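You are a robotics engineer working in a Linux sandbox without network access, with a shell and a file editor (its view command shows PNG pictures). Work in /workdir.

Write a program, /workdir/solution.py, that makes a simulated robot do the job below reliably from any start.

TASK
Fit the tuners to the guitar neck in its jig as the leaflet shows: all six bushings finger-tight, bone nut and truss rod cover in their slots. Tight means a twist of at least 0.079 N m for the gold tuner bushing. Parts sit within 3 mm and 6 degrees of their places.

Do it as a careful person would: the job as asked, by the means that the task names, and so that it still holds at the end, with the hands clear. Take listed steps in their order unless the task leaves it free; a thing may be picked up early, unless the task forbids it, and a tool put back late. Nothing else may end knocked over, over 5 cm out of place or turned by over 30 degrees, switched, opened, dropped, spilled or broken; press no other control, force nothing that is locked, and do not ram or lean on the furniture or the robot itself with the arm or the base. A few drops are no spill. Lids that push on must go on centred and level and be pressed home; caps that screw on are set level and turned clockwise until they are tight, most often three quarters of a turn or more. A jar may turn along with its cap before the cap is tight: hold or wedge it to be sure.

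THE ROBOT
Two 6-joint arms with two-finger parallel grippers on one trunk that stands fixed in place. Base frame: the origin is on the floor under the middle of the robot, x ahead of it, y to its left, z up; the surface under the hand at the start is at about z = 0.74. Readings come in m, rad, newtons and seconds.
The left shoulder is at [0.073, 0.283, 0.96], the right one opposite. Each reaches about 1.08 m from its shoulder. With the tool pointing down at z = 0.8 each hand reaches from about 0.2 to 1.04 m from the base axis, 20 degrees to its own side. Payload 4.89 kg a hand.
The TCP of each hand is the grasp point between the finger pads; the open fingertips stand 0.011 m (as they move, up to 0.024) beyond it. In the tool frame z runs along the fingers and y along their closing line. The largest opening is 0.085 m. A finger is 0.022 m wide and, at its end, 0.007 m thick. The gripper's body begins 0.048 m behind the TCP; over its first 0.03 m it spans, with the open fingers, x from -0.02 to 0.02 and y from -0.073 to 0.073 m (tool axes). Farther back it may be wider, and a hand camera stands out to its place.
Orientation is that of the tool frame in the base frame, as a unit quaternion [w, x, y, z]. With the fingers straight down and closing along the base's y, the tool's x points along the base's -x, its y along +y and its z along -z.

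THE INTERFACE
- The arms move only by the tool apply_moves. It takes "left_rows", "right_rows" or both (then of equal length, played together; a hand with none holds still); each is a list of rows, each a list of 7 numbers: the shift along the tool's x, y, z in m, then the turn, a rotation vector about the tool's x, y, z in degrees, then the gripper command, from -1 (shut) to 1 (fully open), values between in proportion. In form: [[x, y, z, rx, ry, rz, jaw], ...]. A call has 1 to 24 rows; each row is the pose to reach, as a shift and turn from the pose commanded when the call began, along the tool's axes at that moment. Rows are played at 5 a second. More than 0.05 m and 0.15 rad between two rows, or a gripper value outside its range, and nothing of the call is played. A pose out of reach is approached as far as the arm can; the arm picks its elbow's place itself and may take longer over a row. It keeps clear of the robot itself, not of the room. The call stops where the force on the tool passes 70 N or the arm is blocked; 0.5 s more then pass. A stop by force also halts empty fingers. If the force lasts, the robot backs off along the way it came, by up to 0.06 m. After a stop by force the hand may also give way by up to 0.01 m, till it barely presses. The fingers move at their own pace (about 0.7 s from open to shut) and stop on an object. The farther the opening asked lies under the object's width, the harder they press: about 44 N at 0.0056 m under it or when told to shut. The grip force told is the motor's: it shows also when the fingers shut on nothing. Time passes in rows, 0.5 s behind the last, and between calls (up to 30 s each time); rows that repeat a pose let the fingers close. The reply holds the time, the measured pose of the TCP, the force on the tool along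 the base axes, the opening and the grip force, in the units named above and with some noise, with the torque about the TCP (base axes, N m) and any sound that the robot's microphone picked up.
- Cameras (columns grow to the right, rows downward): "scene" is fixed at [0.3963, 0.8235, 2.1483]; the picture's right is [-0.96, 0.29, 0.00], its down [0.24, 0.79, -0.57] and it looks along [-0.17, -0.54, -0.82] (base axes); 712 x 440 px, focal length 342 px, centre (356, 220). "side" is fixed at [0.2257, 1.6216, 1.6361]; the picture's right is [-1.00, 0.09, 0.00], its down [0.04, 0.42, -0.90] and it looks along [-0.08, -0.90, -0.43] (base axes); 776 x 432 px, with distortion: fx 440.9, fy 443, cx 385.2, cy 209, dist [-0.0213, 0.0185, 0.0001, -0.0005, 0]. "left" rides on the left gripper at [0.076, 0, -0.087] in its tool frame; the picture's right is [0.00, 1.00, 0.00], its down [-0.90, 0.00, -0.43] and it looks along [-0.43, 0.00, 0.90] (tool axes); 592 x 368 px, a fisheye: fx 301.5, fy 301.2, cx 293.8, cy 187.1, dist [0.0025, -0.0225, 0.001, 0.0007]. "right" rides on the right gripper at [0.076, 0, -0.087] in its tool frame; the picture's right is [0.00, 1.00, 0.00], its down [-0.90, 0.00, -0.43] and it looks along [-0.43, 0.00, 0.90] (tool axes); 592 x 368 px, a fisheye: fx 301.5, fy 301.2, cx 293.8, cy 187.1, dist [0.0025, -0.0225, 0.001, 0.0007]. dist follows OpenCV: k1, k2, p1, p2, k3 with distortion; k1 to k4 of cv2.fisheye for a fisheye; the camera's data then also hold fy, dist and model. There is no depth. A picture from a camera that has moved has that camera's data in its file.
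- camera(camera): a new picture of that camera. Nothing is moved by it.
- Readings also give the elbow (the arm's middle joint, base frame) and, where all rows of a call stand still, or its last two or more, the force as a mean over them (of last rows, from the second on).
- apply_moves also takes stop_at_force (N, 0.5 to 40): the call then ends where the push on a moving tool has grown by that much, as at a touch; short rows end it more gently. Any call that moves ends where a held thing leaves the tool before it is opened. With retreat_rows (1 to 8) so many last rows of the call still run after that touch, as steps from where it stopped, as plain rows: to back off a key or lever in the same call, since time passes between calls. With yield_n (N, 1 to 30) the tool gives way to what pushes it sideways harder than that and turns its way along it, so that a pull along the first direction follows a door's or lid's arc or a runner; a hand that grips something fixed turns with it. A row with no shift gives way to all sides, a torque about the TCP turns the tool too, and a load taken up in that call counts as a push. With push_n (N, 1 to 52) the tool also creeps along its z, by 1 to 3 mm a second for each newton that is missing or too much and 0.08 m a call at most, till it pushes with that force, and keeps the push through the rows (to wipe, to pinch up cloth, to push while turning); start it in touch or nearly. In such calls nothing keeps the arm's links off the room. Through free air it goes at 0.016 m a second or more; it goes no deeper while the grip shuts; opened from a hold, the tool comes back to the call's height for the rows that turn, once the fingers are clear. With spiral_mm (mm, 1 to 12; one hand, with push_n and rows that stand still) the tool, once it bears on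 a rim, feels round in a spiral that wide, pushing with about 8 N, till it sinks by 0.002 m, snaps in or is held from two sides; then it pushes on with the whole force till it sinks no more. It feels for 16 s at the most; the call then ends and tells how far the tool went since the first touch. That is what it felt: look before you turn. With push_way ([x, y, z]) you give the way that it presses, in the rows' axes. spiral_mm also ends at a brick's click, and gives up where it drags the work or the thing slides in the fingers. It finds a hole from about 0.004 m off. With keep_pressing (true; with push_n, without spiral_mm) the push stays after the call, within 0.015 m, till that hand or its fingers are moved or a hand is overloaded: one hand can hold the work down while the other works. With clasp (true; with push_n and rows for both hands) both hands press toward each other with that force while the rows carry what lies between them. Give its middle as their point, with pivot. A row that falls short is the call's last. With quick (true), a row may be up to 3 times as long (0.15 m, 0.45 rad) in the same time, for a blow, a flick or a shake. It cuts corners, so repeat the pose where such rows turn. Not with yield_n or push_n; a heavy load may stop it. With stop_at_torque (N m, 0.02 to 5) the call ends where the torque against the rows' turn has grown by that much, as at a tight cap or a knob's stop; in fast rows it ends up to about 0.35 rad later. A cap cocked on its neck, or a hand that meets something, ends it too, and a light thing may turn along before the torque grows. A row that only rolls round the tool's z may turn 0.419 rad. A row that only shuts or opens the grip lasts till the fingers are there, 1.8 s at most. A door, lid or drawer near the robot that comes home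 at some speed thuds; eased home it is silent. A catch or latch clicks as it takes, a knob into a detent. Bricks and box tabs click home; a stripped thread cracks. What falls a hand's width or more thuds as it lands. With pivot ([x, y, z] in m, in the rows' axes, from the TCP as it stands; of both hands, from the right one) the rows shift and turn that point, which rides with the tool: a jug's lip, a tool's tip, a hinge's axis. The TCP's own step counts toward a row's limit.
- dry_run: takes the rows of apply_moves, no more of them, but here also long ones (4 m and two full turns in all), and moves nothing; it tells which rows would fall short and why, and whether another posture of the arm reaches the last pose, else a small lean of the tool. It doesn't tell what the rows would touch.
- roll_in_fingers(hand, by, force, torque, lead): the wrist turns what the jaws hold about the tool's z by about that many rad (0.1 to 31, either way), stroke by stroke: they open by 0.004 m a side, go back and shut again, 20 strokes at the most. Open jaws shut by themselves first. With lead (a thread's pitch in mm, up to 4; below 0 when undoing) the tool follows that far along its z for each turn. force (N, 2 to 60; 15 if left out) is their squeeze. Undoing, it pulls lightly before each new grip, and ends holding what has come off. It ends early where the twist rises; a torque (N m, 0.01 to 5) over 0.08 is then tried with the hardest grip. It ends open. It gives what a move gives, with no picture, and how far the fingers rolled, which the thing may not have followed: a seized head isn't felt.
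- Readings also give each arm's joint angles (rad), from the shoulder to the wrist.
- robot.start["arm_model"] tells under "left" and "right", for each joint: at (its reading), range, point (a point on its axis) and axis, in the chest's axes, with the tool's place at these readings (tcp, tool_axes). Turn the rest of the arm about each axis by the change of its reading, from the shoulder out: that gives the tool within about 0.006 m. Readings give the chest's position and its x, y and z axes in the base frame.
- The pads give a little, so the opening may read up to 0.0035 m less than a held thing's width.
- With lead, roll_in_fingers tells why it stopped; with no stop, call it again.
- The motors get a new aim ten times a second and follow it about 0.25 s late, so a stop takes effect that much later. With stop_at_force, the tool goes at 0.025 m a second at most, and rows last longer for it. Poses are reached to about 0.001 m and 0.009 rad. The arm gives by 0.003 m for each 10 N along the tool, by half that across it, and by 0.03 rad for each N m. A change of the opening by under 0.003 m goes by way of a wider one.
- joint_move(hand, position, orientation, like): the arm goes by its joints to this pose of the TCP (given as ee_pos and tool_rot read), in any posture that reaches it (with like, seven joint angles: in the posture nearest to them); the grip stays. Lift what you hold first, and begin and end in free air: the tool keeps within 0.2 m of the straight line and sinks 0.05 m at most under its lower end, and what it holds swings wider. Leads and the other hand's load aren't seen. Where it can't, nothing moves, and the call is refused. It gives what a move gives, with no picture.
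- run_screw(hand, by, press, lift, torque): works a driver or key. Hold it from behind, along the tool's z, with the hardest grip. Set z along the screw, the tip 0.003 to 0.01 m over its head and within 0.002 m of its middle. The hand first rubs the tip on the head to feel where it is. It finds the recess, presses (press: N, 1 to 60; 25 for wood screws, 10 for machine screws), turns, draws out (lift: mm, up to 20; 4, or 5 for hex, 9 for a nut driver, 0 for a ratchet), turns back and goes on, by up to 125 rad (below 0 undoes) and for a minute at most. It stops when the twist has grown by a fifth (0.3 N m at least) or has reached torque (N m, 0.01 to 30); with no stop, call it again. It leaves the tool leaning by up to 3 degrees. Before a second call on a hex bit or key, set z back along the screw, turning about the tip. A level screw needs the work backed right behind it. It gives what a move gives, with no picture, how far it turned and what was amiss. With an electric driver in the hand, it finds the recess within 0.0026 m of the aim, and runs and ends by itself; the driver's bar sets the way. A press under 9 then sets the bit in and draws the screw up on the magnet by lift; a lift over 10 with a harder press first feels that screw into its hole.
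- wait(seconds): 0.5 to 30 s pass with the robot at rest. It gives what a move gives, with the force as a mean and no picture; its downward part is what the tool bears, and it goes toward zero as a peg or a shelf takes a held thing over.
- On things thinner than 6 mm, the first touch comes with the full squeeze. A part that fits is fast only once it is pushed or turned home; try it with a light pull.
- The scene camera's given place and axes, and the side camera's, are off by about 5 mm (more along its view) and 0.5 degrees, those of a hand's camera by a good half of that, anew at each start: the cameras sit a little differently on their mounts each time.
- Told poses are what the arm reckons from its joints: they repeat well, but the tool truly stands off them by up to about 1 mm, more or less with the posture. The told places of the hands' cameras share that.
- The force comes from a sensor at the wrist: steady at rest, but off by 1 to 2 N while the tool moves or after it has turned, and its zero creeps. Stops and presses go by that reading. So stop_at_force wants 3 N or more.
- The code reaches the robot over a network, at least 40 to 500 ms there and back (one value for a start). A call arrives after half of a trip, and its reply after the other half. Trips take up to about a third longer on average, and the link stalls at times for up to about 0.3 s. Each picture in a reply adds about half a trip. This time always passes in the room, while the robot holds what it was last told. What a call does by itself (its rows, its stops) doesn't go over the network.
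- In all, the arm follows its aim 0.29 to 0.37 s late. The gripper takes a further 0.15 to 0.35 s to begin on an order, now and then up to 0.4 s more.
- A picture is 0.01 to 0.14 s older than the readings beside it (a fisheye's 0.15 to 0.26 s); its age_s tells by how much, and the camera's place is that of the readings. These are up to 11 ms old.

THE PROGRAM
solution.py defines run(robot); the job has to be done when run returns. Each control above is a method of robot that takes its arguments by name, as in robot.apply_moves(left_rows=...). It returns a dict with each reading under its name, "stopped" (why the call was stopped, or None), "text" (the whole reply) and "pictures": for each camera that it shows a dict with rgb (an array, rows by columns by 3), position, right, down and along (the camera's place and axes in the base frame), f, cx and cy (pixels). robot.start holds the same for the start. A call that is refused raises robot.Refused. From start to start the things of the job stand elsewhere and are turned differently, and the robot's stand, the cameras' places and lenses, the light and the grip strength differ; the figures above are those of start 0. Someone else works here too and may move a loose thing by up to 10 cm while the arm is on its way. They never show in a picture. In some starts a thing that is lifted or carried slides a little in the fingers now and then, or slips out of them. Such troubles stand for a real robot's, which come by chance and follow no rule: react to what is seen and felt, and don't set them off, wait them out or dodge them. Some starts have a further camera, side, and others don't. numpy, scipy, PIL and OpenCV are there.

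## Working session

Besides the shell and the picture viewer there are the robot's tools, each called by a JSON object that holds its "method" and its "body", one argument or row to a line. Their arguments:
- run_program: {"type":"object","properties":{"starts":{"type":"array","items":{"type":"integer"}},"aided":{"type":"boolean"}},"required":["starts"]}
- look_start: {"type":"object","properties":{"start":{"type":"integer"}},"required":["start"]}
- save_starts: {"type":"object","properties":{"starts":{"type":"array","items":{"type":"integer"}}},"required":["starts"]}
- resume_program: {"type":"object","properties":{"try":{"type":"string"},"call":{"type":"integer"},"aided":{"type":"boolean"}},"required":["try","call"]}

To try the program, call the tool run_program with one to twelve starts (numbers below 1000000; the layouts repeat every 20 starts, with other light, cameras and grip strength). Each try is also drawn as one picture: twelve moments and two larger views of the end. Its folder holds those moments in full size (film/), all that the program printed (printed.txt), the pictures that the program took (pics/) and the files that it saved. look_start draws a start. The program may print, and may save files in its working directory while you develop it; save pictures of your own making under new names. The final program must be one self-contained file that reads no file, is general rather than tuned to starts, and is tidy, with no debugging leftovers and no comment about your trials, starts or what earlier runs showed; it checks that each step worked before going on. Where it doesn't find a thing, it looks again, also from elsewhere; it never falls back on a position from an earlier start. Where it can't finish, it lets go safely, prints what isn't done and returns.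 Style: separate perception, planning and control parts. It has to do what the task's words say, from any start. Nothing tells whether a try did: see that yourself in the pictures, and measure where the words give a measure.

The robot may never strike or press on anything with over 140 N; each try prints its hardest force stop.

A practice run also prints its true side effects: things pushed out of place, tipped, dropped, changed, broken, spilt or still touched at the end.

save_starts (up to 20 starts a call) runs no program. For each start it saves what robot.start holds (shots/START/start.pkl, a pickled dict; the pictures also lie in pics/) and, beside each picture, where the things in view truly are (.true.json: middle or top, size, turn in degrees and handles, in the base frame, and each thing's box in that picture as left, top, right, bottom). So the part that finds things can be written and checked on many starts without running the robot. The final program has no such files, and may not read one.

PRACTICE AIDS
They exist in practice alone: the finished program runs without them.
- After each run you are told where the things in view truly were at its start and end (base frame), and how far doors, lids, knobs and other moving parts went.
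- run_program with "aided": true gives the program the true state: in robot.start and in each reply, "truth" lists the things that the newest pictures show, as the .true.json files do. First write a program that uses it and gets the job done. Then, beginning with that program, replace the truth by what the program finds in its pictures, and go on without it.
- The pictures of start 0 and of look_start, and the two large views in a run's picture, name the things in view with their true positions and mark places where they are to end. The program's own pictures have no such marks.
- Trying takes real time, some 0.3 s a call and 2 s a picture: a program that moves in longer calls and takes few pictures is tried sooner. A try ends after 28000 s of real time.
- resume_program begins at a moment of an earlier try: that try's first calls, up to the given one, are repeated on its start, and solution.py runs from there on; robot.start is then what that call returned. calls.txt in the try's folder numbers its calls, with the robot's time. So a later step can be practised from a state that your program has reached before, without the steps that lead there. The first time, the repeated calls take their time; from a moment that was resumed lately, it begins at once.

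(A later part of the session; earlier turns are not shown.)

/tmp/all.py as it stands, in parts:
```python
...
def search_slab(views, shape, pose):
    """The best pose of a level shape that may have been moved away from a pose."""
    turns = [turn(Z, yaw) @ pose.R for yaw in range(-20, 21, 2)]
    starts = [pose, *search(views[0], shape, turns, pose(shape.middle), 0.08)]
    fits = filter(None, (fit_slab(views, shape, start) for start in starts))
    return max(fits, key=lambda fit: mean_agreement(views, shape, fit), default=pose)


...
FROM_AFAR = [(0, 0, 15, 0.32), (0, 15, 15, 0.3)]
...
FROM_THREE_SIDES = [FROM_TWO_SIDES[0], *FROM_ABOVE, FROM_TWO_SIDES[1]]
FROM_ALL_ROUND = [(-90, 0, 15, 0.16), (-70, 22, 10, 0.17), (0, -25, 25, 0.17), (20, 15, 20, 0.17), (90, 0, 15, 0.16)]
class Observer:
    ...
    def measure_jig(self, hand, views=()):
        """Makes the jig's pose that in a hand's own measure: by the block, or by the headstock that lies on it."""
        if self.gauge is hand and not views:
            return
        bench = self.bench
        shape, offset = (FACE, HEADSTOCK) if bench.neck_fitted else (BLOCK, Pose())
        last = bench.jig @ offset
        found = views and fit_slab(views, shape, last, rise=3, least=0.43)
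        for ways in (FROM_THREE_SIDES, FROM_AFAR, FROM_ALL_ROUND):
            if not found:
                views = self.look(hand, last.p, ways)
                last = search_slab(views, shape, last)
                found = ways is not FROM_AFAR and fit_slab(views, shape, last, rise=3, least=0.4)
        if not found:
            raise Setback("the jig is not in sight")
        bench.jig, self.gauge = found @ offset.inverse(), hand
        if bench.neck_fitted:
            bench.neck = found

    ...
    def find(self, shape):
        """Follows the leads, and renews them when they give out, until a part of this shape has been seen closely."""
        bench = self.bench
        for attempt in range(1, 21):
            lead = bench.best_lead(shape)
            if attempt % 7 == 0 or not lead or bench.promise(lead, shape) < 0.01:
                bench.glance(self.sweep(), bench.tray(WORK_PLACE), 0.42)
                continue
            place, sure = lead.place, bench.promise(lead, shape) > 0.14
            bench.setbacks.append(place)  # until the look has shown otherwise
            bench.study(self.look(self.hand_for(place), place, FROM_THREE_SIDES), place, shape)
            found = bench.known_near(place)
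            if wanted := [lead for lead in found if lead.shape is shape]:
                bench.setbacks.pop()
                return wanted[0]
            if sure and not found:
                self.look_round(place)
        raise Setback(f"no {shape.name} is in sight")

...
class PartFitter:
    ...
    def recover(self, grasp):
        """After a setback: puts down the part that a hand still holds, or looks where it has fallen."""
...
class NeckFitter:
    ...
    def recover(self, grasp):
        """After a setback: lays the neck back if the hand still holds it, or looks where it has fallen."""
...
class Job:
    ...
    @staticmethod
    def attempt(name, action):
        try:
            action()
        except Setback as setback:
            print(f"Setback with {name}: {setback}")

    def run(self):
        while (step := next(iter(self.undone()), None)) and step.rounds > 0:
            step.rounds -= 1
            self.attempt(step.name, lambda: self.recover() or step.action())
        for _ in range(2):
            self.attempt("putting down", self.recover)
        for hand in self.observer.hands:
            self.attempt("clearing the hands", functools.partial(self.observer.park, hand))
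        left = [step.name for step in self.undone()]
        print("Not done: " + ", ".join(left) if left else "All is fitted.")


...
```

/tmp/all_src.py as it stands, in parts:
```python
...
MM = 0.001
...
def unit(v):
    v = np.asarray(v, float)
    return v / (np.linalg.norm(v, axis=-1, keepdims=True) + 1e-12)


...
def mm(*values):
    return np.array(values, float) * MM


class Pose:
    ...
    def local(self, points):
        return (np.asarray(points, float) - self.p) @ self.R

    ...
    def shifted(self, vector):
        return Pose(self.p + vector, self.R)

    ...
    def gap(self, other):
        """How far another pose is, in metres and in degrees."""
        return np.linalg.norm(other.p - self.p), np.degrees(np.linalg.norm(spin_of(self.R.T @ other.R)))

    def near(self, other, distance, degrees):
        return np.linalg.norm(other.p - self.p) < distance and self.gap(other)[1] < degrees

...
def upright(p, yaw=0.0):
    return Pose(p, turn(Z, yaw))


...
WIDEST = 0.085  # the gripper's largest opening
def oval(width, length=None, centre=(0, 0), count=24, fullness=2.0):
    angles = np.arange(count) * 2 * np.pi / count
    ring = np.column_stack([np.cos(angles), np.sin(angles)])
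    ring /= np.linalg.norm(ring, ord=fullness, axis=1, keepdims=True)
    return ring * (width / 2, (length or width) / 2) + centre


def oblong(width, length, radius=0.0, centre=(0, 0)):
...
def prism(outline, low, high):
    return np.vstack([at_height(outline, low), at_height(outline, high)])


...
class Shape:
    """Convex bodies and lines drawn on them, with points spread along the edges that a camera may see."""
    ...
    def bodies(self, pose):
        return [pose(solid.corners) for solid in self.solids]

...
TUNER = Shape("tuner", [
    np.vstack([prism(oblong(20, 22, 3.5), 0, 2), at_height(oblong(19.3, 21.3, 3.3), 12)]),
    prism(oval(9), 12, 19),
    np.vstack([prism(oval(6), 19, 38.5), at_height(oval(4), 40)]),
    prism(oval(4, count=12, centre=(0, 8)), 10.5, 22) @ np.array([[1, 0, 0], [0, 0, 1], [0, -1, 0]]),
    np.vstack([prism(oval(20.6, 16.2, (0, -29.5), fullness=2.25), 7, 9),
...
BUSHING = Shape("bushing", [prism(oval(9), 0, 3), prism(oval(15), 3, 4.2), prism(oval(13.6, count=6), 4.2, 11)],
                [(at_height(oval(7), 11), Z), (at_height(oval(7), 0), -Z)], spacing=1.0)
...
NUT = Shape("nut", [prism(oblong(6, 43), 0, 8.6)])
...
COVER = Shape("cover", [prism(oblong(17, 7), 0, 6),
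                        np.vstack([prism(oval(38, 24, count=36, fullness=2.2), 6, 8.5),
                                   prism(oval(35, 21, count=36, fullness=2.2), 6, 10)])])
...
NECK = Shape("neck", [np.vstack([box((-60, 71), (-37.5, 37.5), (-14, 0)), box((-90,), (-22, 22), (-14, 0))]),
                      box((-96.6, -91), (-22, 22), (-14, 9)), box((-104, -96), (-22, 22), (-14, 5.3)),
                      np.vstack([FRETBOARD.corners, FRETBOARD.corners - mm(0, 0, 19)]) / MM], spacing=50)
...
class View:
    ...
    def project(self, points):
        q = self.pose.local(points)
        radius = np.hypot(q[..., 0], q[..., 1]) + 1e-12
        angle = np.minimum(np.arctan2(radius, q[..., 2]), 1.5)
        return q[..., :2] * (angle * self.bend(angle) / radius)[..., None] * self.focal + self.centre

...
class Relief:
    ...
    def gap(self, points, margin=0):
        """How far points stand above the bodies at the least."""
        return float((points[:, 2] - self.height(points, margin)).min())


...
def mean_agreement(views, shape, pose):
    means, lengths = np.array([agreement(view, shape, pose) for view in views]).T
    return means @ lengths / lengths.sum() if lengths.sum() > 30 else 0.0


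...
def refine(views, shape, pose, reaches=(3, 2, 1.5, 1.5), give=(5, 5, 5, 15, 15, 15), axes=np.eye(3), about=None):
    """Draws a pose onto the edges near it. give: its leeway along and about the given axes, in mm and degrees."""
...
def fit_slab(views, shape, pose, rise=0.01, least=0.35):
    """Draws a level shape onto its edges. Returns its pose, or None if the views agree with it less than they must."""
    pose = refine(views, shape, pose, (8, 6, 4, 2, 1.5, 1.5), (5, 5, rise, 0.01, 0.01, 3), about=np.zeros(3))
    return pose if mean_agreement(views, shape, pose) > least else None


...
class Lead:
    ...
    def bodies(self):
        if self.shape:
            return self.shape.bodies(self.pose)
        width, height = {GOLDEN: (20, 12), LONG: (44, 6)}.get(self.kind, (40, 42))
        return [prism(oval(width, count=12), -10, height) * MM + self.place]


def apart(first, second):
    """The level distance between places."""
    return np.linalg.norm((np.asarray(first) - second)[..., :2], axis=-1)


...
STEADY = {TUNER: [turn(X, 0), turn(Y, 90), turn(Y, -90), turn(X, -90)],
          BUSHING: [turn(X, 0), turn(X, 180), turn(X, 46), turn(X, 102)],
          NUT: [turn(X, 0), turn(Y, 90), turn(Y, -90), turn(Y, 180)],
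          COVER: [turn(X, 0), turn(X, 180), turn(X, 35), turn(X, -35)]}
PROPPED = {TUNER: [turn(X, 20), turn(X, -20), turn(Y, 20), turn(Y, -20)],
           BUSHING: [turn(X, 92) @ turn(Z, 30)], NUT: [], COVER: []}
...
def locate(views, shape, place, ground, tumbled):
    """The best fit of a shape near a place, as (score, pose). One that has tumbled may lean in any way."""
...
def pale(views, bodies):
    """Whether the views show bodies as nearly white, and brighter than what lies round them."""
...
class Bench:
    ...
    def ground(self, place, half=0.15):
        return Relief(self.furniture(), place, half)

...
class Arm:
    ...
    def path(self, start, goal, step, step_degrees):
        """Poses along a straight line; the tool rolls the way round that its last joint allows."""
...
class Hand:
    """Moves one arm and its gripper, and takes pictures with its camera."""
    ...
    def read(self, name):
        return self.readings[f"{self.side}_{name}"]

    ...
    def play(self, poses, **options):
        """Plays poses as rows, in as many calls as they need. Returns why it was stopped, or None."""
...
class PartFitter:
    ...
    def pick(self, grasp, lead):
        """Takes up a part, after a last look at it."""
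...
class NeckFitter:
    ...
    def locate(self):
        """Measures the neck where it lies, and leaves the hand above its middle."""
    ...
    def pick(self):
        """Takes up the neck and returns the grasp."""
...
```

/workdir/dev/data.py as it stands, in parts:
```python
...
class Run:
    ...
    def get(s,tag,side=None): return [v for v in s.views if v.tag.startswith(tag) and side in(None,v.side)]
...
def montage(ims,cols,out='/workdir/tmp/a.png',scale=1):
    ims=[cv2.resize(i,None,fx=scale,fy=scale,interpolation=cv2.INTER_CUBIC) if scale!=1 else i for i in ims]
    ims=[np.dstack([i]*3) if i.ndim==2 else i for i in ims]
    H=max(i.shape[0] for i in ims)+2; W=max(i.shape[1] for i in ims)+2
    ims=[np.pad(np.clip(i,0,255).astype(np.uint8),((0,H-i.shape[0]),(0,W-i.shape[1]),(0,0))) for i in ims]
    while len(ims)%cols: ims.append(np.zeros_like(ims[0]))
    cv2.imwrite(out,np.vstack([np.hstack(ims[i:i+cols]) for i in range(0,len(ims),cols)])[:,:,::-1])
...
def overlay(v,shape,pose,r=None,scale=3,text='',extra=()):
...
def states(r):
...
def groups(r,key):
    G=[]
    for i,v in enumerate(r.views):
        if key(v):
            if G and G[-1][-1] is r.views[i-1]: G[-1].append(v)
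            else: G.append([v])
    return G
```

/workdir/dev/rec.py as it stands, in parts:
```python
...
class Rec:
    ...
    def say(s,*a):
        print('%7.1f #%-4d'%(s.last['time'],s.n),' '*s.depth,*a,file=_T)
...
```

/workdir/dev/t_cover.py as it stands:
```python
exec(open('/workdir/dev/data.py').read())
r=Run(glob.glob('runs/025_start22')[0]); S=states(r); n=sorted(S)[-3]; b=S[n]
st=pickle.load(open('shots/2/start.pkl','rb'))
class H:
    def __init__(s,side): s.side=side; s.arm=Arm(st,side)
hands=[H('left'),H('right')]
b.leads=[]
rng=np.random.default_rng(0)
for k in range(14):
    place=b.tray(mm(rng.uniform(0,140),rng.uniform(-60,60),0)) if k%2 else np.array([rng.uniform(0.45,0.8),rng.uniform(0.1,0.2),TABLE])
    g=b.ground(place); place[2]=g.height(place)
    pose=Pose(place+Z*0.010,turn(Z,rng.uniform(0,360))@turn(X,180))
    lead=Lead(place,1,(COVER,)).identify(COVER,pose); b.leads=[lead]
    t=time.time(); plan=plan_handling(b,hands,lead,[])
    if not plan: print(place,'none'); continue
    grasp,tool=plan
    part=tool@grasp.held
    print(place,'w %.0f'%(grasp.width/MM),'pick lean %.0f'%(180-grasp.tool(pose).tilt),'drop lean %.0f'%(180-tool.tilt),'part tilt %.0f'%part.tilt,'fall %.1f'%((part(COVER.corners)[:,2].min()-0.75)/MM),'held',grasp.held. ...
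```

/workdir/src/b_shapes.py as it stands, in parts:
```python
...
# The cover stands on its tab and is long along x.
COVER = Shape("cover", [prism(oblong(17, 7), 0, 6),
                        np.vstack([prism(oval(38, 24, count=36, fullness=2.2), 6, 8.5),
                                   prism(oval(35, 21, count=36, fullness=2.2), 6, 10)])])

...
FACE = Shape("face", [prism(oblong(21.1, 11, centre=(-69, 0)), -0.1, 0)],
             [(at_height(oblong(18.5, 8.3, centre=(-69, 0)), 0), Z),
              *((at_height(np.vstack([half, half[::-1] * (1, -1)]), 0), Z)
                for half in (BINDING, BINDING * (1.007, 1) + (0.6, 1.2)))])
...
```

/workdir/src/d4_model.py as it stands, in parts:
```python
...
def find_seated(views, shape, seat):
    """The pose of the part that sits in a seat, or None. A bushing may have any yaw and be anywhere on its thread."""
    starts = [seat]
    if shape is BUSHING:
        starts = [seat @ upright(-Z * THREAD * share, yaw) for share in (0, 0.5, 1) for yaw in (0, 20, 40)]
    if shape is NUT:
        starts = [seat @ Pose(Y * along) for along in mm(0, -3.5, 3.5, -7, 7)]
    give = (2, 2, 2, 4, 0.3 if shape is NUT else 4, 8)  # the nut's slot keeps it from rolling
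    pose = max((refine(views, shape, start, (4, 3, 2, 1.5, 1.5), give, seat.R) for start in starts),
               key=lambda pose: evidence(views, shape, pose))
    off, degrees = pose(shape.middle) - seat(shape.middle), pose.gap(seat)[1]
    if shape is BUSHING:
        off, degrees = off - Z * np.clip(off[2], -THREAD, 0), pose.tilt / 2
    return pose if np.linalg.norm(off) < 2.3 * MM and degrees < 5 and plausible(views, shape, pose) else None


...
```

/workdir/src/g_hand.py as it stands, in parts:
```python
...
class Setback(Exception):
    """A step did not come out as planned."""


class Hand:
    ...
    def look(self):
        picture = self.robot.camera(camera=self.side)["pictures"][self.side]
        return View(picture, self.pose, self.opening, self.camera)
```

View /workdir/tmp/a.png

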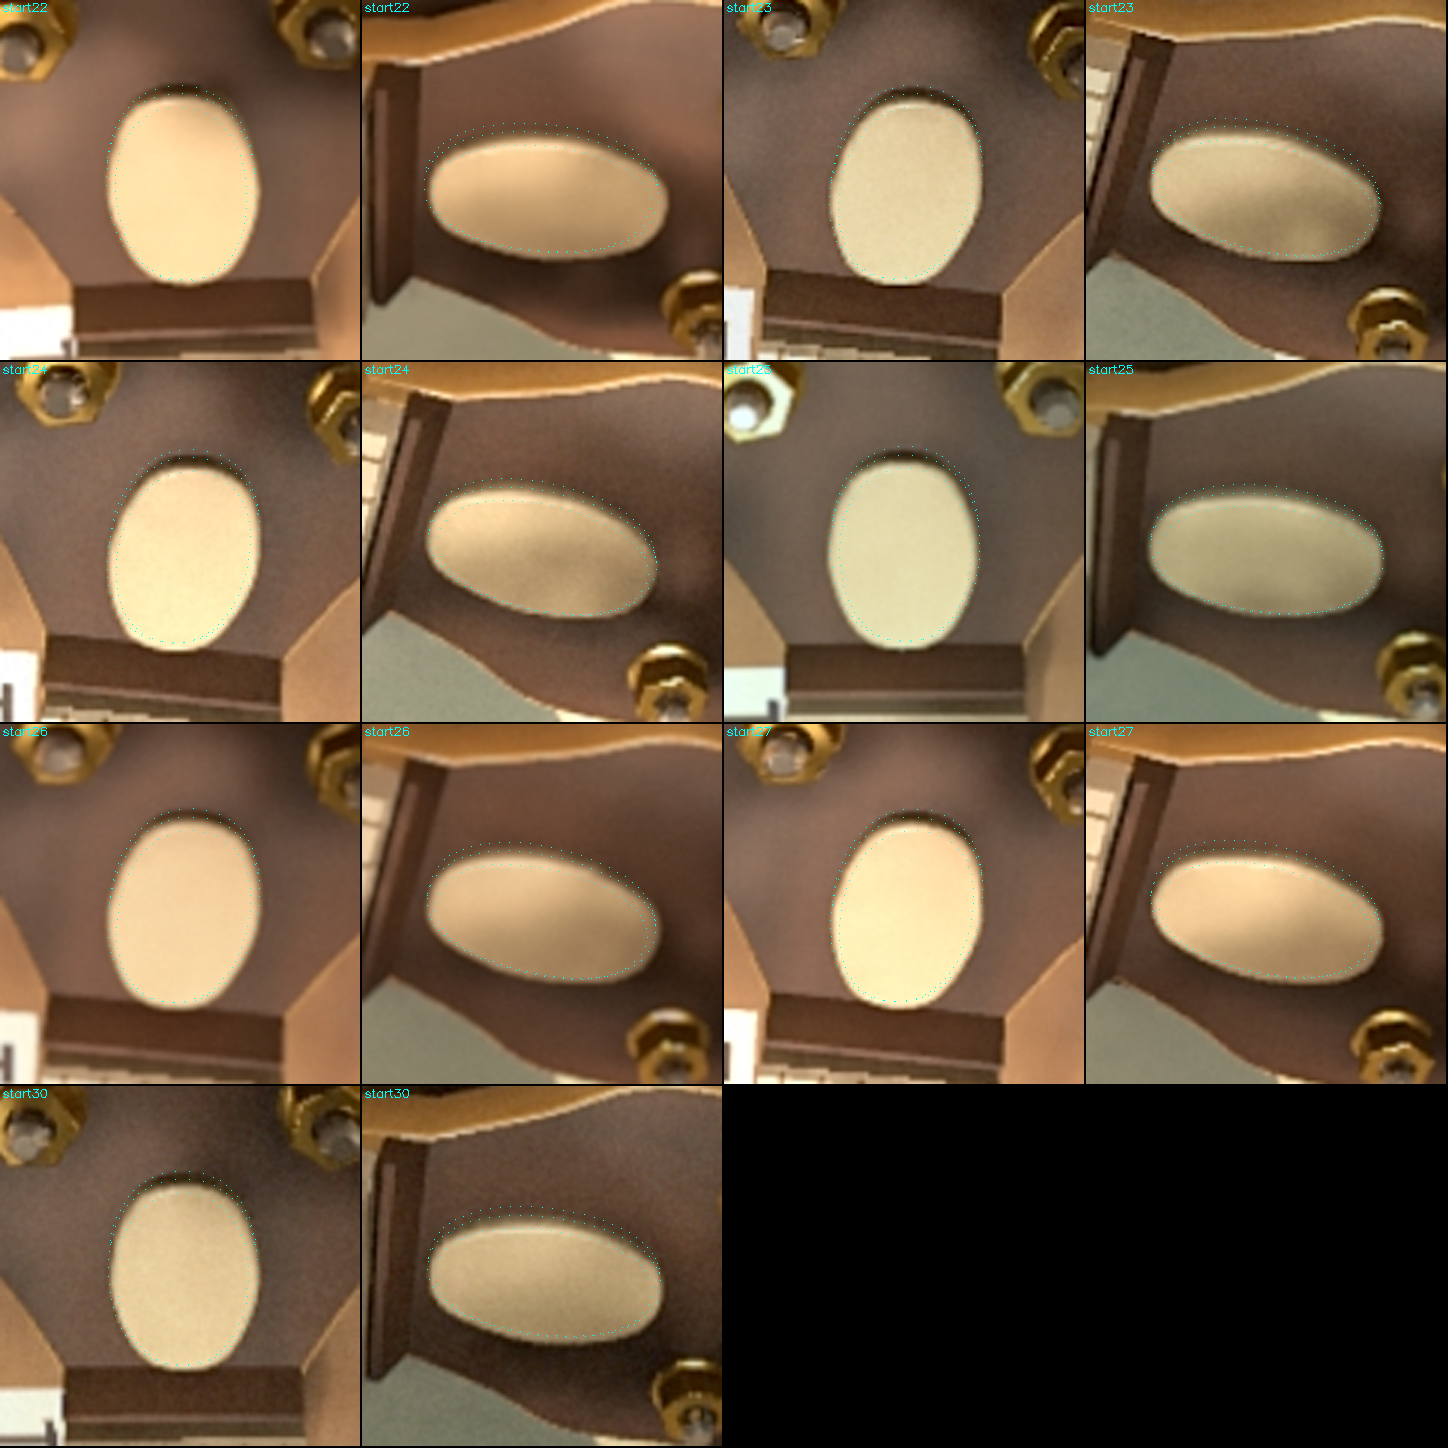

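```bash
cd /workdir && cat > /tmp/t1.py <<'EOF'
exec(open('/workdir/dev/data.py').read())
from scipy.optimize import minimize
D=[]
for f in sorted(glob.glob('runs/024_start*')):
    r=Run(f); S=states(r); b=S[max(S)]
    G=groups(r,lambda v:'press/inspect' in v.tag)
    if not b.filled[COVER] or not G: continue
    D.append((G[-1],b.seat(COVER,0)))
def make(p):
    low,mid,top,w,l,dw,full=p
    return Shape('cover',[prism(oblong(17,7),0,low),np.vstack([prism(oval(w,l,count=36,fullness=full),low,mid),prism(oval(w-dw,l-dw,count=36,fullness=full),low,top)])])
def score(p,show=False):
    if not(p[0]<p[1]<p[2]): return 0
    sh=make(p); a=[]
    for g,seat in D:
        pose=refine(g,sh,seat,(3,2,1.5),(2,2,0.01,0.01,0.01,8),seat.R); a.append(mean_agreement(g,sh,pose))
        if show:
            q=refine(g,sh,seat,(4,3,2,1.5,1.5),(2,2,2,4,4,8),seat.R); print(seat.local(q.p)/MM,'deg %.1f'%q.gap(seat)[1],'%.2f %.2f'%(a[-1],mean_agreement(g,sh,q)))
    return -np.mean(a)
p0=[6,8.5,10,38,24,3,2.2]
print(score(p0,True))
res=minimize(score,[7.5,9,10.3,38,24,3,2.2],method='Nelder-Mead',options=dict(maxfev=260,initial_simplex=np.array([7.5,9,10.3,38,24,3,2.2])+np.vstack([np.zeros(7),np.diag([.6,.6,.6,.6,.6,1,.15])])))
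print(res.x,res.fun); score(res.x,True)
EOF
python /tmp/t1.py
```

```text
[0.879 0.027 2.041] deg 2.1 0.33 0.54
[-0.117  0.023  1.72 ] deg 2.5 0.42 0.56
[-0.378  0.101  1.605] deg 1.7 0.42 0.55
[-0.339  0.605  1.7  ] deg 1.2 0.38 0.55
[0.17  0.203 1.745] deg 1.5 0.38 0.55
[0.337 0.347 2.128] deg 3.2 0.37 0.53
[ 0.316 -0.035  1.897] deg 2.5 0.37 0.55
[0.343 0.349 2.01 ] deg 3.0 0.36 0.54
[0.078 0.923 1.676] deg 3.0 0.42 0.55
[-0.11  -0.342  1.782] deg 2.3 0.38 0.56
-0.383362297961379
[ 9.842 10.085 10.098 37.713 23.346  3.358  2.256] -0.8706320638430061
[ 0.765 -0.439  0.117] deg 1.6 0.83 0.85
[-0.134 -0.294 -0.1  ] deg 0.8 0.90 0.90
[-0.432 -0.196 -0.157] deg 1.3 0.81 0.82
[-0.404  0.28  -0.106] deg 1.5 0.88 0.90
[ 0.049 -0.287 -0.188] deg 2.4 0.82 0.86
[ 0.345 -0.002  0.314] deg 1.1 0.85 0.87
[ 0.315 -0.329  0.112] deg 0.7 0.91 0.90
[ 0.279 -0.013  0.129] deg 1.3 0.91 0.93
[ 0.007  0.64  -0.134] deg 0.6 0.91 0.92
[-0.162 -0.706 -0.079] deg 1.9 0.89 0.91
```

```bash
cd /workdir && cat > /tmp/t1.py <<'EOF'
exec(open('/workdir/dev/data.py').read())
D=[];L=[]
for f in sorted(glob.glob('runs/024_start*'))+[f'runs/025_start{k}' for k in(22,29,32)]:
    r=Run(f); S=states(r); b=S[max(S)]
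    G=groups(r,lambda v:'press/inspect' in v.tag)
    if b.filled[COVER] and G: D.append((G[-1],b.seat(COVER,0)))
    seen=0
    for g in groups(r,lambda v:v.tag.endswith('fetch/find'))[::-1]:
        g=g[-3:]
        t=[t for t in g[-1].truth or [] if 'cover' in t['name']]
        if not t or len(g)<3: continue
        t=t[0]; c=np.array(t['centre'])
        if max(np.linalg.norm(v.project(c)-v.centre) for v in g)<130 and apart(c,b.seat(COVER,0).p)>0.02 and b.filled[NUT]:
            L.append((f,sorted(g,key=lambda v:-unit(v.pose.p-c)[2]),t,b)); seen+=1
            if seen>=(2 if '025' in f else 1): break
pickle.dump(0,open('/tmp/x','wb'))
shapes={'old':COVER,'prism':Shape('cover',[prism(oblong(17,7),0,6),prism(oval(37.8,23.5,count=36,fullness=2.25),6,10)]),
 'prism7':Shape('cover',[prism(oblong(17,7),0,7),prism(oval(37.8,23.5,count=36,fullness=2.25),7,10)])}
ims=[]
for k,sh in shapes.items():
    print(k)
    for g,seat in D:
        q=refine(g,sh,seat,(4,3,2,1.5,1.5),(2,2,2,4,4,8),seat.R); print('  ',seat.local(q.p)/MM,'deg %.1f'%q.gap(seat)[1],'%.2f'%(mean_agreement(g,sh,q)),pale(g,sh.bodies(q)))
    STEADY[sh]=STEADY[COVER]; PROPPED[sh]=[]
    for f,g,t,b in L:
        c=np.array(t['centre']); s,q=locate(g,sh,c,b.ground(c),False)
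        print('  L',f[-7:],t['tilt'],(q(sh.middle)-c)/MM,'yaw %.1f tilt %.0f'%((q.yaw-t['yaw']+90)%180-90,q.tilt),'%.2f'%mean_agreement(g,sh,q),'ev %.0f'%s,pale(g,sh.bodies(q)))
        if k=='prism' and ('025' in f or len(ims)<6): ims+=[overlay(v,sh,q,r=55,scale=2,text=f[-7:]) for v in g]
montage(ims,6)
EOF
python /tmp/t1.py
```

```text
old
   [0.879 0.027 2.041] deg 2.1 0.54 True
   [-0.117  0.023  1.72 ] deg 2.5 0.56 True
   [-0.378  0.101  1.605] deg 1.7 0.55 True
   [-0.339  0.605  1.7  ] deg 1.2 0.55 True
   [0.17  0.203 1.745] deg 1.5 0.55 True
   [0.337 0.347 2.128] deg 3.2 0.53 True
   [ 0.316 -0.035  1.897] deg 2.5 0.55 True
   [0.343 0.349 2.01 ] deg 3.0 0.54 True
   [0.078 0.923 1.676] deg 3.0 0.55 True
   [-0.11  -0.342  1.782] deg 2.3 0.56 True
  L start22 0 [ 0.278 -0.487  0.19 ] yaw -0.1 tilt 0 0.49 ev 190 True
  L start23 0 [ 0.696 -0.345  0.234] yaw -0.5 tilt 0 0.53 ev 251 True
  L start24 0 [ 0.055 -0.528  0.223] yaw 0.4 tilt 0 0.55 ev 271 True
  L start25 0 [-0.018 -0.299  0.144] yaw -0.1 tilt 0 0.56 ev 279 True
  L start26 0 [0.72  0.094 0.228] yaw -0.2 tilt 0 0.52 ev 242 True
  L start27 0 [ 0.174 -0.412  0.144] yaw -0.9 tilt 0 0.57 ev 293 True
  L start30 0 [0.941 0.377 0.174] yaw 0.8 tilt 0 0.55 ev 271 True
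  L start33 0 [ 0.396 -0.051  0.255] yaw 0.1 tilt 0 0.54 ev 258 True
  L start35 0 [0.557 0.026 0.2  ] yaw 0.4 tilt 0 0.52 ev 210 True
  L start38 0 [ 0.53  -0.317  0.159] yaw -0.8 tilt 0 0.58 ev 290 True
  L start22 180 [ 0.088 -0.87   0.174] yaw 16.1 tilt 180 0.65 ev 359 True
  L start22 180 [ 0.087 -0.854  0.091] yaw 26.3 tilt 180 0.66 ev 368 True
  L start29 180 [-0.066 -0.453  0.009] yaw 25.2 tilt 180 0.69 ev 403 True
  L start29 180 [-0.391 -0.091  0.01 ] yaw 5.2 tilt 180 0.70 ev 416 True
  L start32 180 [0.291 0.354 0.048] yaw -61.7 tilt 180 0.68 ev 394 True
  L start32 180 [-0.287  0.229  0.009] yaw 88.7 tilt 180 0.68 ev 401 True
prism
   [1.018 0.085 0.706] deg 2.9 0.61 True
   [-0.04  -0.04   0.207] deg 1.9 0.66 True
   [-0.293  0.22   0.328] deg 2.5 0.62 True
   [-0.28   0.571  0.271] deg 1.3 0.65 True
   [0.273 0.255 0.383] deg 2.2 0.62 True
   [0.443 0.407 0.754] deg 3.7 0.62 True
   [ 0.399 -0.027  0.475] deg 2.7 0.63 True
   [0.414 0.432 0.696] deg 3.9 0.55 True
   [0.119 0.874 0.169] deg 2.3 0.68 True
   [-0.031 -0.27   0.476] deg 3.2 0.56 True
  L start22 0 [ 0.08  -0.374 -0.013] yaw -0.3 tilt 0 0.68 ev 254 True
  L start23 0 [ 0.414 -0.302 -0.103] yaw -0.4 tilt 0 0.71 ev 304 True
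  L start24 0 [-0.216 -0.551 -0.086] yaw 0.4 tilt 0 0.74 ev 325 True
  L start25 0 [-0.148 -0.269 -0.816] yaw -0.2 tilt 1 0.76 ev 271 True
  L start26 0 [ 0.456  0.18  -0.009] yaw -0.4 tilt 0 0.76 ev 345 True
  L start27 0 [-0.064 -0.405 -0.154] yaw -1.0 tilt 0 0.70 ev 296 True
  L start30 0 [ 0.685  0.591 -0.083] yaw 0.8 tilt 0 0.67 ev 271 True
  L start33 0 [ 0.158  0.035 -0.053] yaw -0.1 tilt 0 0.80 ev 372 True
  L start35 0 [ 0.224  0.089 -0.059] yaw 0.0 tilt 0 0.66 ev 227 True
  L start38 0 [ 0.308 -0.147 -0.042] yaw -0.5 tilt 0 0.74 ev 303 True
  L start22 180 [ 0.105 -0.872  0.182] yaw 17.0 tilt 180 0.59 ev 299 True
  L start22 180 [ 0.093 -0.852  0.115] yaw 19.9 tilt 180 0.58 ev 292 True
  L start29 180 [-0.068 -0.448  0.035] yaw 10.5 tilt 180 0.64 ev 356 True
  L start29 180 [-0.389 -0.088  0.035] yaw 0.6 tilt 180 0.65 ev 366 True
  L start32 180 [0.291 0.363 0.072] yaw 89.0 tilt 180 0.64 ev 347 True
  L start32 180 [-0.287  0.238  0.04 ] yaw 54.6 tilt 180 0.63 ev 343 True
prism7
   [1.018 0.186 0.795] deg 3.8 0.62 True
   [-0.021  0.184  0.432] deg 3.7 0.60 True
   [-0.214  0.354  0.491] deg 3.3 0.64 True
   [-0.24   0.778  0.461] deg 3.1 0.59 True
   [0.267 0.353 0.468] deg 2.8 0.61 True
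   [0.456 0.582 0.916] deg 5.1 0.61 True
   [0.43  0.157 0.653] deg 4.3 0.60 True
   [0.445 0.524 0.76 ] deg 4.6 0.60 True
   [0.174 1.183 0.516] deg 5.0 0.61 True
   [-0.004 -0.194  0.526] deg 3.8 0.61 True
  L start22 0 [ 0.037 -0.371 -0.04 ] yaw -0.3 tilt 0 0.63 ev 222 True
  L start23 0 [ 0.41  -0.246 -0.145] yaw -0.4 tilt 0 0.71 ev 301 True
  L start24 0 [-0.227 -0.513 -0.121] yaw 0.7 tilt 0 0.74 ev 323 True
  L start25 0 [-0.133 -0.283 -0.906] yaw -0.2 tilt 0 0.75 ev 261 True
  L start26 0 [ 0.416  0.167 -0.031] yaw -0.4 tilt 0 0.76 ev 339 True
  L start27 0 [-0.094 -0.4   -0.186] yaw -1.0 tilt 0 0.70 ev 291 True
  L start30 0 [ 0.689  0.653 -0.114] yaw 1.4 tilt 0 0.68 ev 281 True
  L start33 0 [ 0.121  0.043 -0.084] yaw -0.0 tilt 0 0.77 ev 344 True
  L start35 0 [ 0.194  0.079 -0.065] yaw 0.1 tilt 0 0.68 ev 242 True
  L start38 0 [ 0.251 -0.176 -0.049] yaw -0.7 tilt 0 0.77 ev 323 True
  L start22 180 [-0.12  -0.765  1.82 ] yaw 51.1 tilt 179 0.59 ev 230 True
  L start22 180 [-0.061 -0.779  1.462] yaw 34.2 tilt 178 0.61 ev 248 True
  L start29 180 [ 0.079 -0.562  0.148] yaw -1.2 tilt 180 0.61 ev 320 True
  L start29 180 [-0.234 -0.178  0.14 ] yaw -10.5 tilt 180 0.62 ev 327 True
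  L start32 180 [0.423 0.268 0.208] yaw 59.8 tilt 180 0.58 ev 295 True
  L start32 180 [-0.117  0.163  0.155] yaw 36.2 tilt 180 0.58 ev 295 True
```

View /workdir/tmp/a.png

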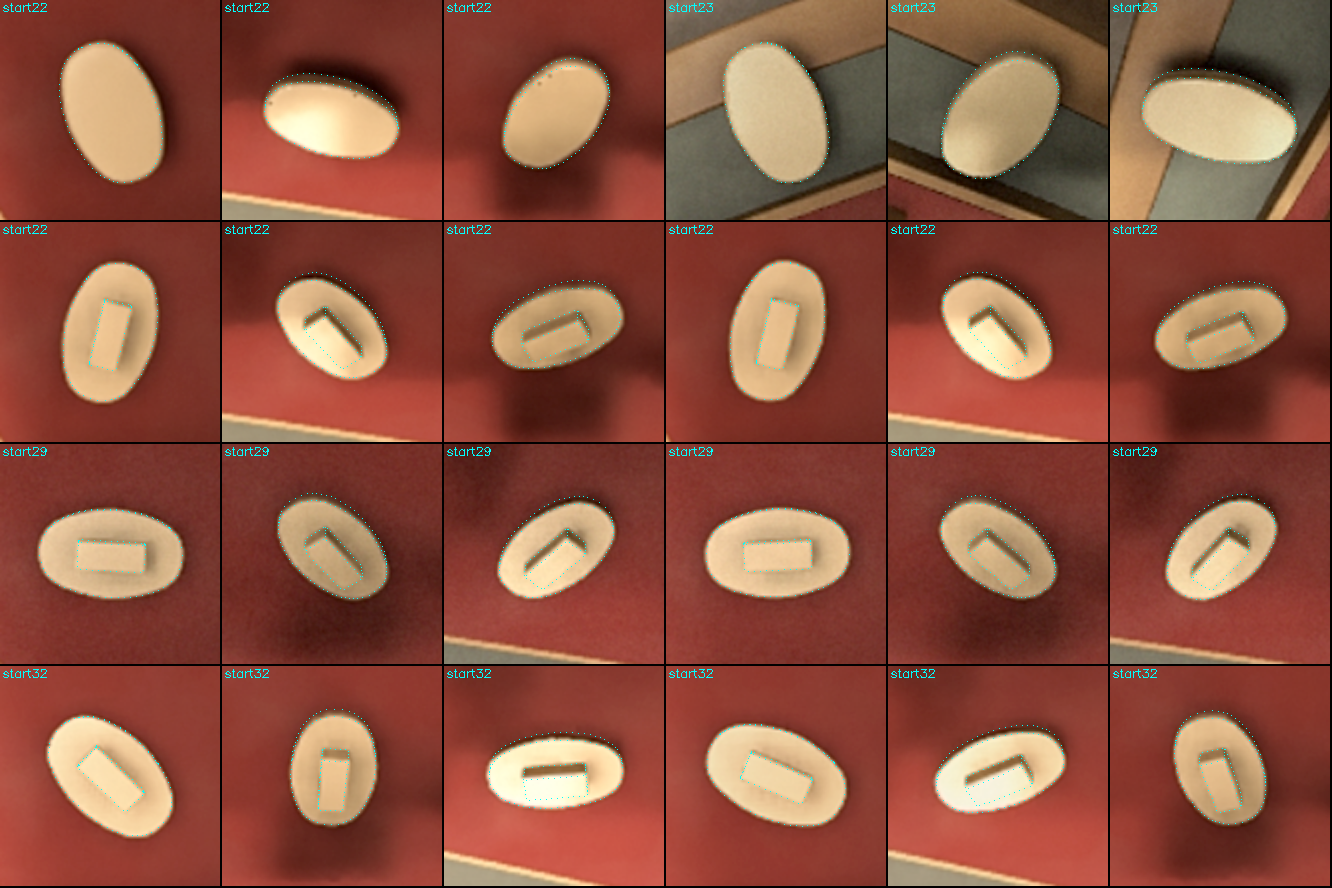

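```bash
cd /workdir && python - <<'EOF'
p='src/b_shapes.py'; s=open(p).read()
s=s.replace('''COVER = Shape("cover", [prism(oblong(17, 7), 0, 6),
                        np.vstack([prism(oval(38, 24, count=36, fullness=2.2), 6, 8.5),
                                   prism(oval(35, 21, count=36, fullness=2.2), 6, 10)])])''','''COVER = Shape("cover", [prism(oblong(17, 7), 0, 6), prism(oval(37.8, 23.6, count=36, fullness=2.25), 6, 10)])''')
open(p,'w').write(s)
p='src/d4_model.py'; s=open(p).read()
s=s.replace('''    give = (2, 2, 2, 4, 0.3 if shape is NUT else 4, 8)  # the nut's slot keeps it from rolling''','''    give = (2, 2, 2, *{NUT: (4, 0.3), COVER: (0.5, 0.5)}.get(shape, (4, 4)), 8)  # their slots keep these from rolling''')
open(p,'w').write(s)
EOF
cat > /tmp/t1.py <<'EOF'
exec(open('/workdir/dev/data.py').read())
rng=np.random.default_rng(0)
for f in sorted(glob.glob('runs/024_start*'))+[f'runs/025_start{k}' for k in(39,36,21)]:
    if not os.path.exists(f): continue
    r=Run(f); S=states(r); b=S[max(S)]
    G=groups(r,lambda v:'press/inspect' in v.tag and 'measure' not in v.tag)
    if not( b.filled[COVER] and G): continue
    g=G[-1][:2]; seat=b.seat(COVER,0); q=find_seated(g,COVER,seat)
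    good=[];bad=[]
    for k in range(12):
        st=b.neck@upright(mm(*rng.normal(0,9,2),0),rng.normal(0,4)); p=fit_slab(g,FACE,st,rise=3,least=0)
        (good if p.near(b.neck,2*MM,2) else bad).append(round(mean_agreement(g,FACE,p),2))
    print(f[-7:],q and (seat.local(q.p)/MM,'%.1f'%q.gap(seat)[1]),'good',sorted(good),'bad',sorted(bad)[-4:])
    # empty slot / shifted seat must be refused
    print('    shifted',[find_seated(g,COVER,seat.shifted(mm(*d))) is not None for d in((0,0,-3),(0,0,-6),(4,0,0),(0,4,0))])
EOF
python /tmp/t1.py
```

```text
start22 (array([ 0.895, -0.263,  0.486]), '0.3') good [np.float64(0.46), np.float64(0.47), np.float64(0.47), np.float64(0.47)] bad [np.float64(0.29), np.float64(0.3), np.float64(0.31), np.float64(0.34)]
    shifted [False, False, False, False]
start23 (array([-0.112, -0.244,  0.088]), '0.8') good [] bad [np.float64(0.3), np.float64(0.33), np.float64(0.34), np.float64(0.37)]
    shifted [False, False, False, False]
start24 (array([-0.457, -0.08 ,  0.047]), '0.3') good [np.float64(0.43)] bad [np.float64(0.23), np.float64(0.32), np.float64(0.38), np.float64(0.38)]
    shifted [False, False, False, False]
start25 (array([-0.303,  0.419,  0.16 ]), '0.4') good [np.float64(0.39), np.float64(0.44), np.float64(0.45)] bad [np.float64(0.18), np.float64(0.24), np.float64(0.29), np.float64(0.3)]
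    shifted [False, False, False, False]
start26 (array([0.253, 0.018, 0.229]), '1.1') good [np.float64(0.43), np.float64(0.44), np.float64(0.44)] bad [np.float64(0.23), np.float64(0.24), np.float64(0.26), np.float64(0.27)]
    shifted [False, False, False, False]
start27 (array([ 0.328, -0.014,  0.562]), '1.1') good [np.float64(0.46), np.float64(0.46), np.float64(0.46)] bad [np.float64(0.21), np.float64(0.22), np.float64(0.31), np.float64(0.39)]
    shifted [False, False, False, False]
start30 (array([ 0.286, -0.307,  0.339]), '0.7') good [np.float64(0.49)] bad [np.float64(0.22), np.float64(0.24), np.float64(0.29), np.float64(0.35)]
    shifted [False, False, False, False]
start33 (array([0.343, 0.065, 0.314]), '1.2') good [np.float64(0.47)] bad [np.float64(0.22), np.float64(0.23), np.float64(0.27), np.float64(0.28)]
    shifted [False, False, False, False]
start35 (array([0.025, 0.638, 0.004]), '0.8') good [np.float64(0.4), np.float64(0.49)] bad [np.float64(0.31), np.float64(0.32), np.float64(0.32), np.float64(0.32)]
    shifted [False, False, False, False]
start38 (array([-0.109, -0.54 ,  0.149]), '1.0') good [np.float64(0.37), np.float64(0.47), np.float64(0.49)] bad [np.float64(0.31), np.float64(0.32), np.float64(0.33), np.float64(0.34)]
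    shifted [False, False, False, False]
start39 (array([-0.127,  0.736,  0.595]), '0.7') good [np.float64(0.4), np.float64(0.43), np.float64(0.43)] bad [np.float64(0.27), np.float64(0.3), np.float64(0.32), np.float64(0.33)]
    shifted [False, False, False, False]
start21 (array([ 0.169, -0.053, -0.635]), '0.3') good [np.float64(0.47)] bad [np.float64(0.17), np.float64(0.23), np.float64(0.27), np.float64(0.33)]
    shifted [False, False, False, False]
```

```bash
cd /workdir && python - <<'EOF'
p='src/h1_observer.py'; s=open(p).read()
s=s.replace('''        for ways in (FROM_THREE_SIDES, FROM_AFAR, FROM_ALL_ROUND):
            if not found:
                views = self.look(hand, last.p, ways)
                last = search_slab(views, shape, last)
                found = ways is not FROM_AFAR and fit_slab(views, shape, last, rise=3, least=0.4)''','''        for ways, least in ((FROM_THREE_SIDES, 0.4), (FROM_AFAR, None), (FROM_ALL_ROUND, 0.33)):
            if not found:
                views = self.look(hand, last.p, ways)
                last = search_slab(views, shape, last)
                found = least and fit_slab(views, shape, last, rise=3, least=least)''')
s=s.replace('''        raise Setback(f"no {shape.name} is in sight")''','''        raise Setback(f"no {shape.name} is in sight", rounds=10)''')
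open(p,'w').write(s)
p='src/g_hand.py'; s=open(p).read()
s=s.replace('''    """A step did not come out as planned."""
''','''    """A step did not come out as planned. A grave setback costs the step some of its rounds."""

    def __init__(self, reason, rounds=0):
        super().__init__(reason)
        self.rounds = rounds
''')
open(p,'w').write(s)
p='src/i_run.py'; s=open(p).read()
s=s.replace('''    def attempt(name, action):
        try:
            action()
        except Setback as setback:
            print(f"Setback with {name}: {setback}")
''','''    def attempt(name, action):
        """Runs an action and returns how many rounds it has used up."""
        try:
            action()
        except Setback as setback:
            print(f"Setback with {name}: {setback}")
            return 1 + setback.rounds
        return 1
''')
s=s.replace('''            step.rounds -= 1
            self.attempt(step.name, lambda: self.recover() or step.action())''','''            step.rounds -= self.attempt(step.name, lambda: self.recover() or step.action())''')
open(p,'w').write(s)
EOF
awk 'length>120' src/*.py; cat src/*.py > /tmp/all.py; python /tmp/undef.py /tmp/all.py; python dev/t_cover.py | tail -4; cat dev/report.py; cat dev/build.sh
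```

```text
undefined set()
unused set()
attrs? set()
[0.691 0.139 0.75 ] w 17 pick lean 52 drop lean 52 part tilt 75 fall 6.9 held [ 7.548  0.    22.481] t 0.9
[0.701 0.139 0.75 ] w 17 pick lean 52 drop lean 52 part tilt 75 fall 6.9 held [ 7.548 -0.    22.481] t 0.7
[0.62  0.189 0.75 ] w 17 pick lean 60 drop lean 45 part tilt 75 fall 16.3 held [-7.461 -0.    22.611] t 0.8
[0.65  0.144 0.75 ] w 17 pick lean 60 drop lean 45 part tilt 75 fall 16.3 held [-7.461  0.    22.611] t 0.8
"""report.py <run number> : setbacks and notable events of each try"""
import sys,glob,re
for n in sys.argv[1:]:
  for f in sorted(glob.glob('/workdir/runs/%03d_start*'%int(n)),key=lambda f:int(f.split('start')[-1])):
    T=open(f+'/trace.txt').read().split('\n'); print('==',f.split('/')[-1],'layout',int(f.split('start')[-1])%20,'end',T[-2][:14],'spirals',sum('spiral_mm' in l for l in T),'setdowns',sum('> set_down' in l for l in T),'finds',sum('> find ' in l for l in T),'studies',sum('> study' in l for l in T))
    last=None
    for l in T:
        m=re.match(r'\s*([\d.]+) #(\d+)\s+! (\w+) (.*)',l)
        if m and (m[2],m[4])!=last: print('   ',m[1],'#'+m[2],m[3],m[4][:150]); last=(m[2],m[4])
        if 'thud' in l or 'left the' in l and ' . ' in l or 'Error' in l: print('   ',l.strip()[:20],'...',l[-150:])
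#!/bin/bash
cd /workdir; cat src/*.py dev/rec.py "$@" > solution.py; python -c "import ast;ast.parse(open('solution.py').read())"
```

```bash
cd /workdir && cat > dev/drops2.py <<'EOF'
SHORT=1
def SETUP(job,R):
    rng=np.random.default_rng(int(abs(R.start['left_ee_pos'][0]*1e4+R.start['right_ee_pos'][1]*1e6))); bench=job.observer.bench
    plan={TUNER:set(),BUSHING:set(rng.choice(7,2,replace=False)),NUT:set(),COVER:{0,1,2},NECK:set()}
    count={s:-1 for s in plan}; seen=[]; play=Hand.play; pick=job.parts.pick
    def picking(grasp,lead):
        if lead.shape is COVER and lead.pose.tilt>135: plan[COVER]=set(); print('inverted cover')
        return pick(grasp,lead)
    job.parts.pick=picking
    def dropping(self,poses,**o):
        g=self.grasp; poses=list(poses)
        if g and 'stop_at_force' not in o and len(poses)>=10 and not any(g is x for x in seen):
            seen.append(g); count[g.shape]+=1
            if count[g.shape] in plan[g.shape]:
                k=int(rng.integers(1,len(poses)-1 if g.shape is BUSHING else 6))
                play(self,poses[:k],**o); R.say('DROP',g.shape.name,'row',k,'of',len(poses))
                self.width=min(g.width+0.02,WIDEST); play(self,(poses[k:]+poses[-1:]*3)[:3],**o)
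                self.width=0.0; play(self,[self.aim]*4)
                return 'the held thing left the tool (test)'
        return play(self,poses,**o)
    Hand.play=dropping
EOF
dev/build.sh dev/drops2.py
```

```text
(no output)
```

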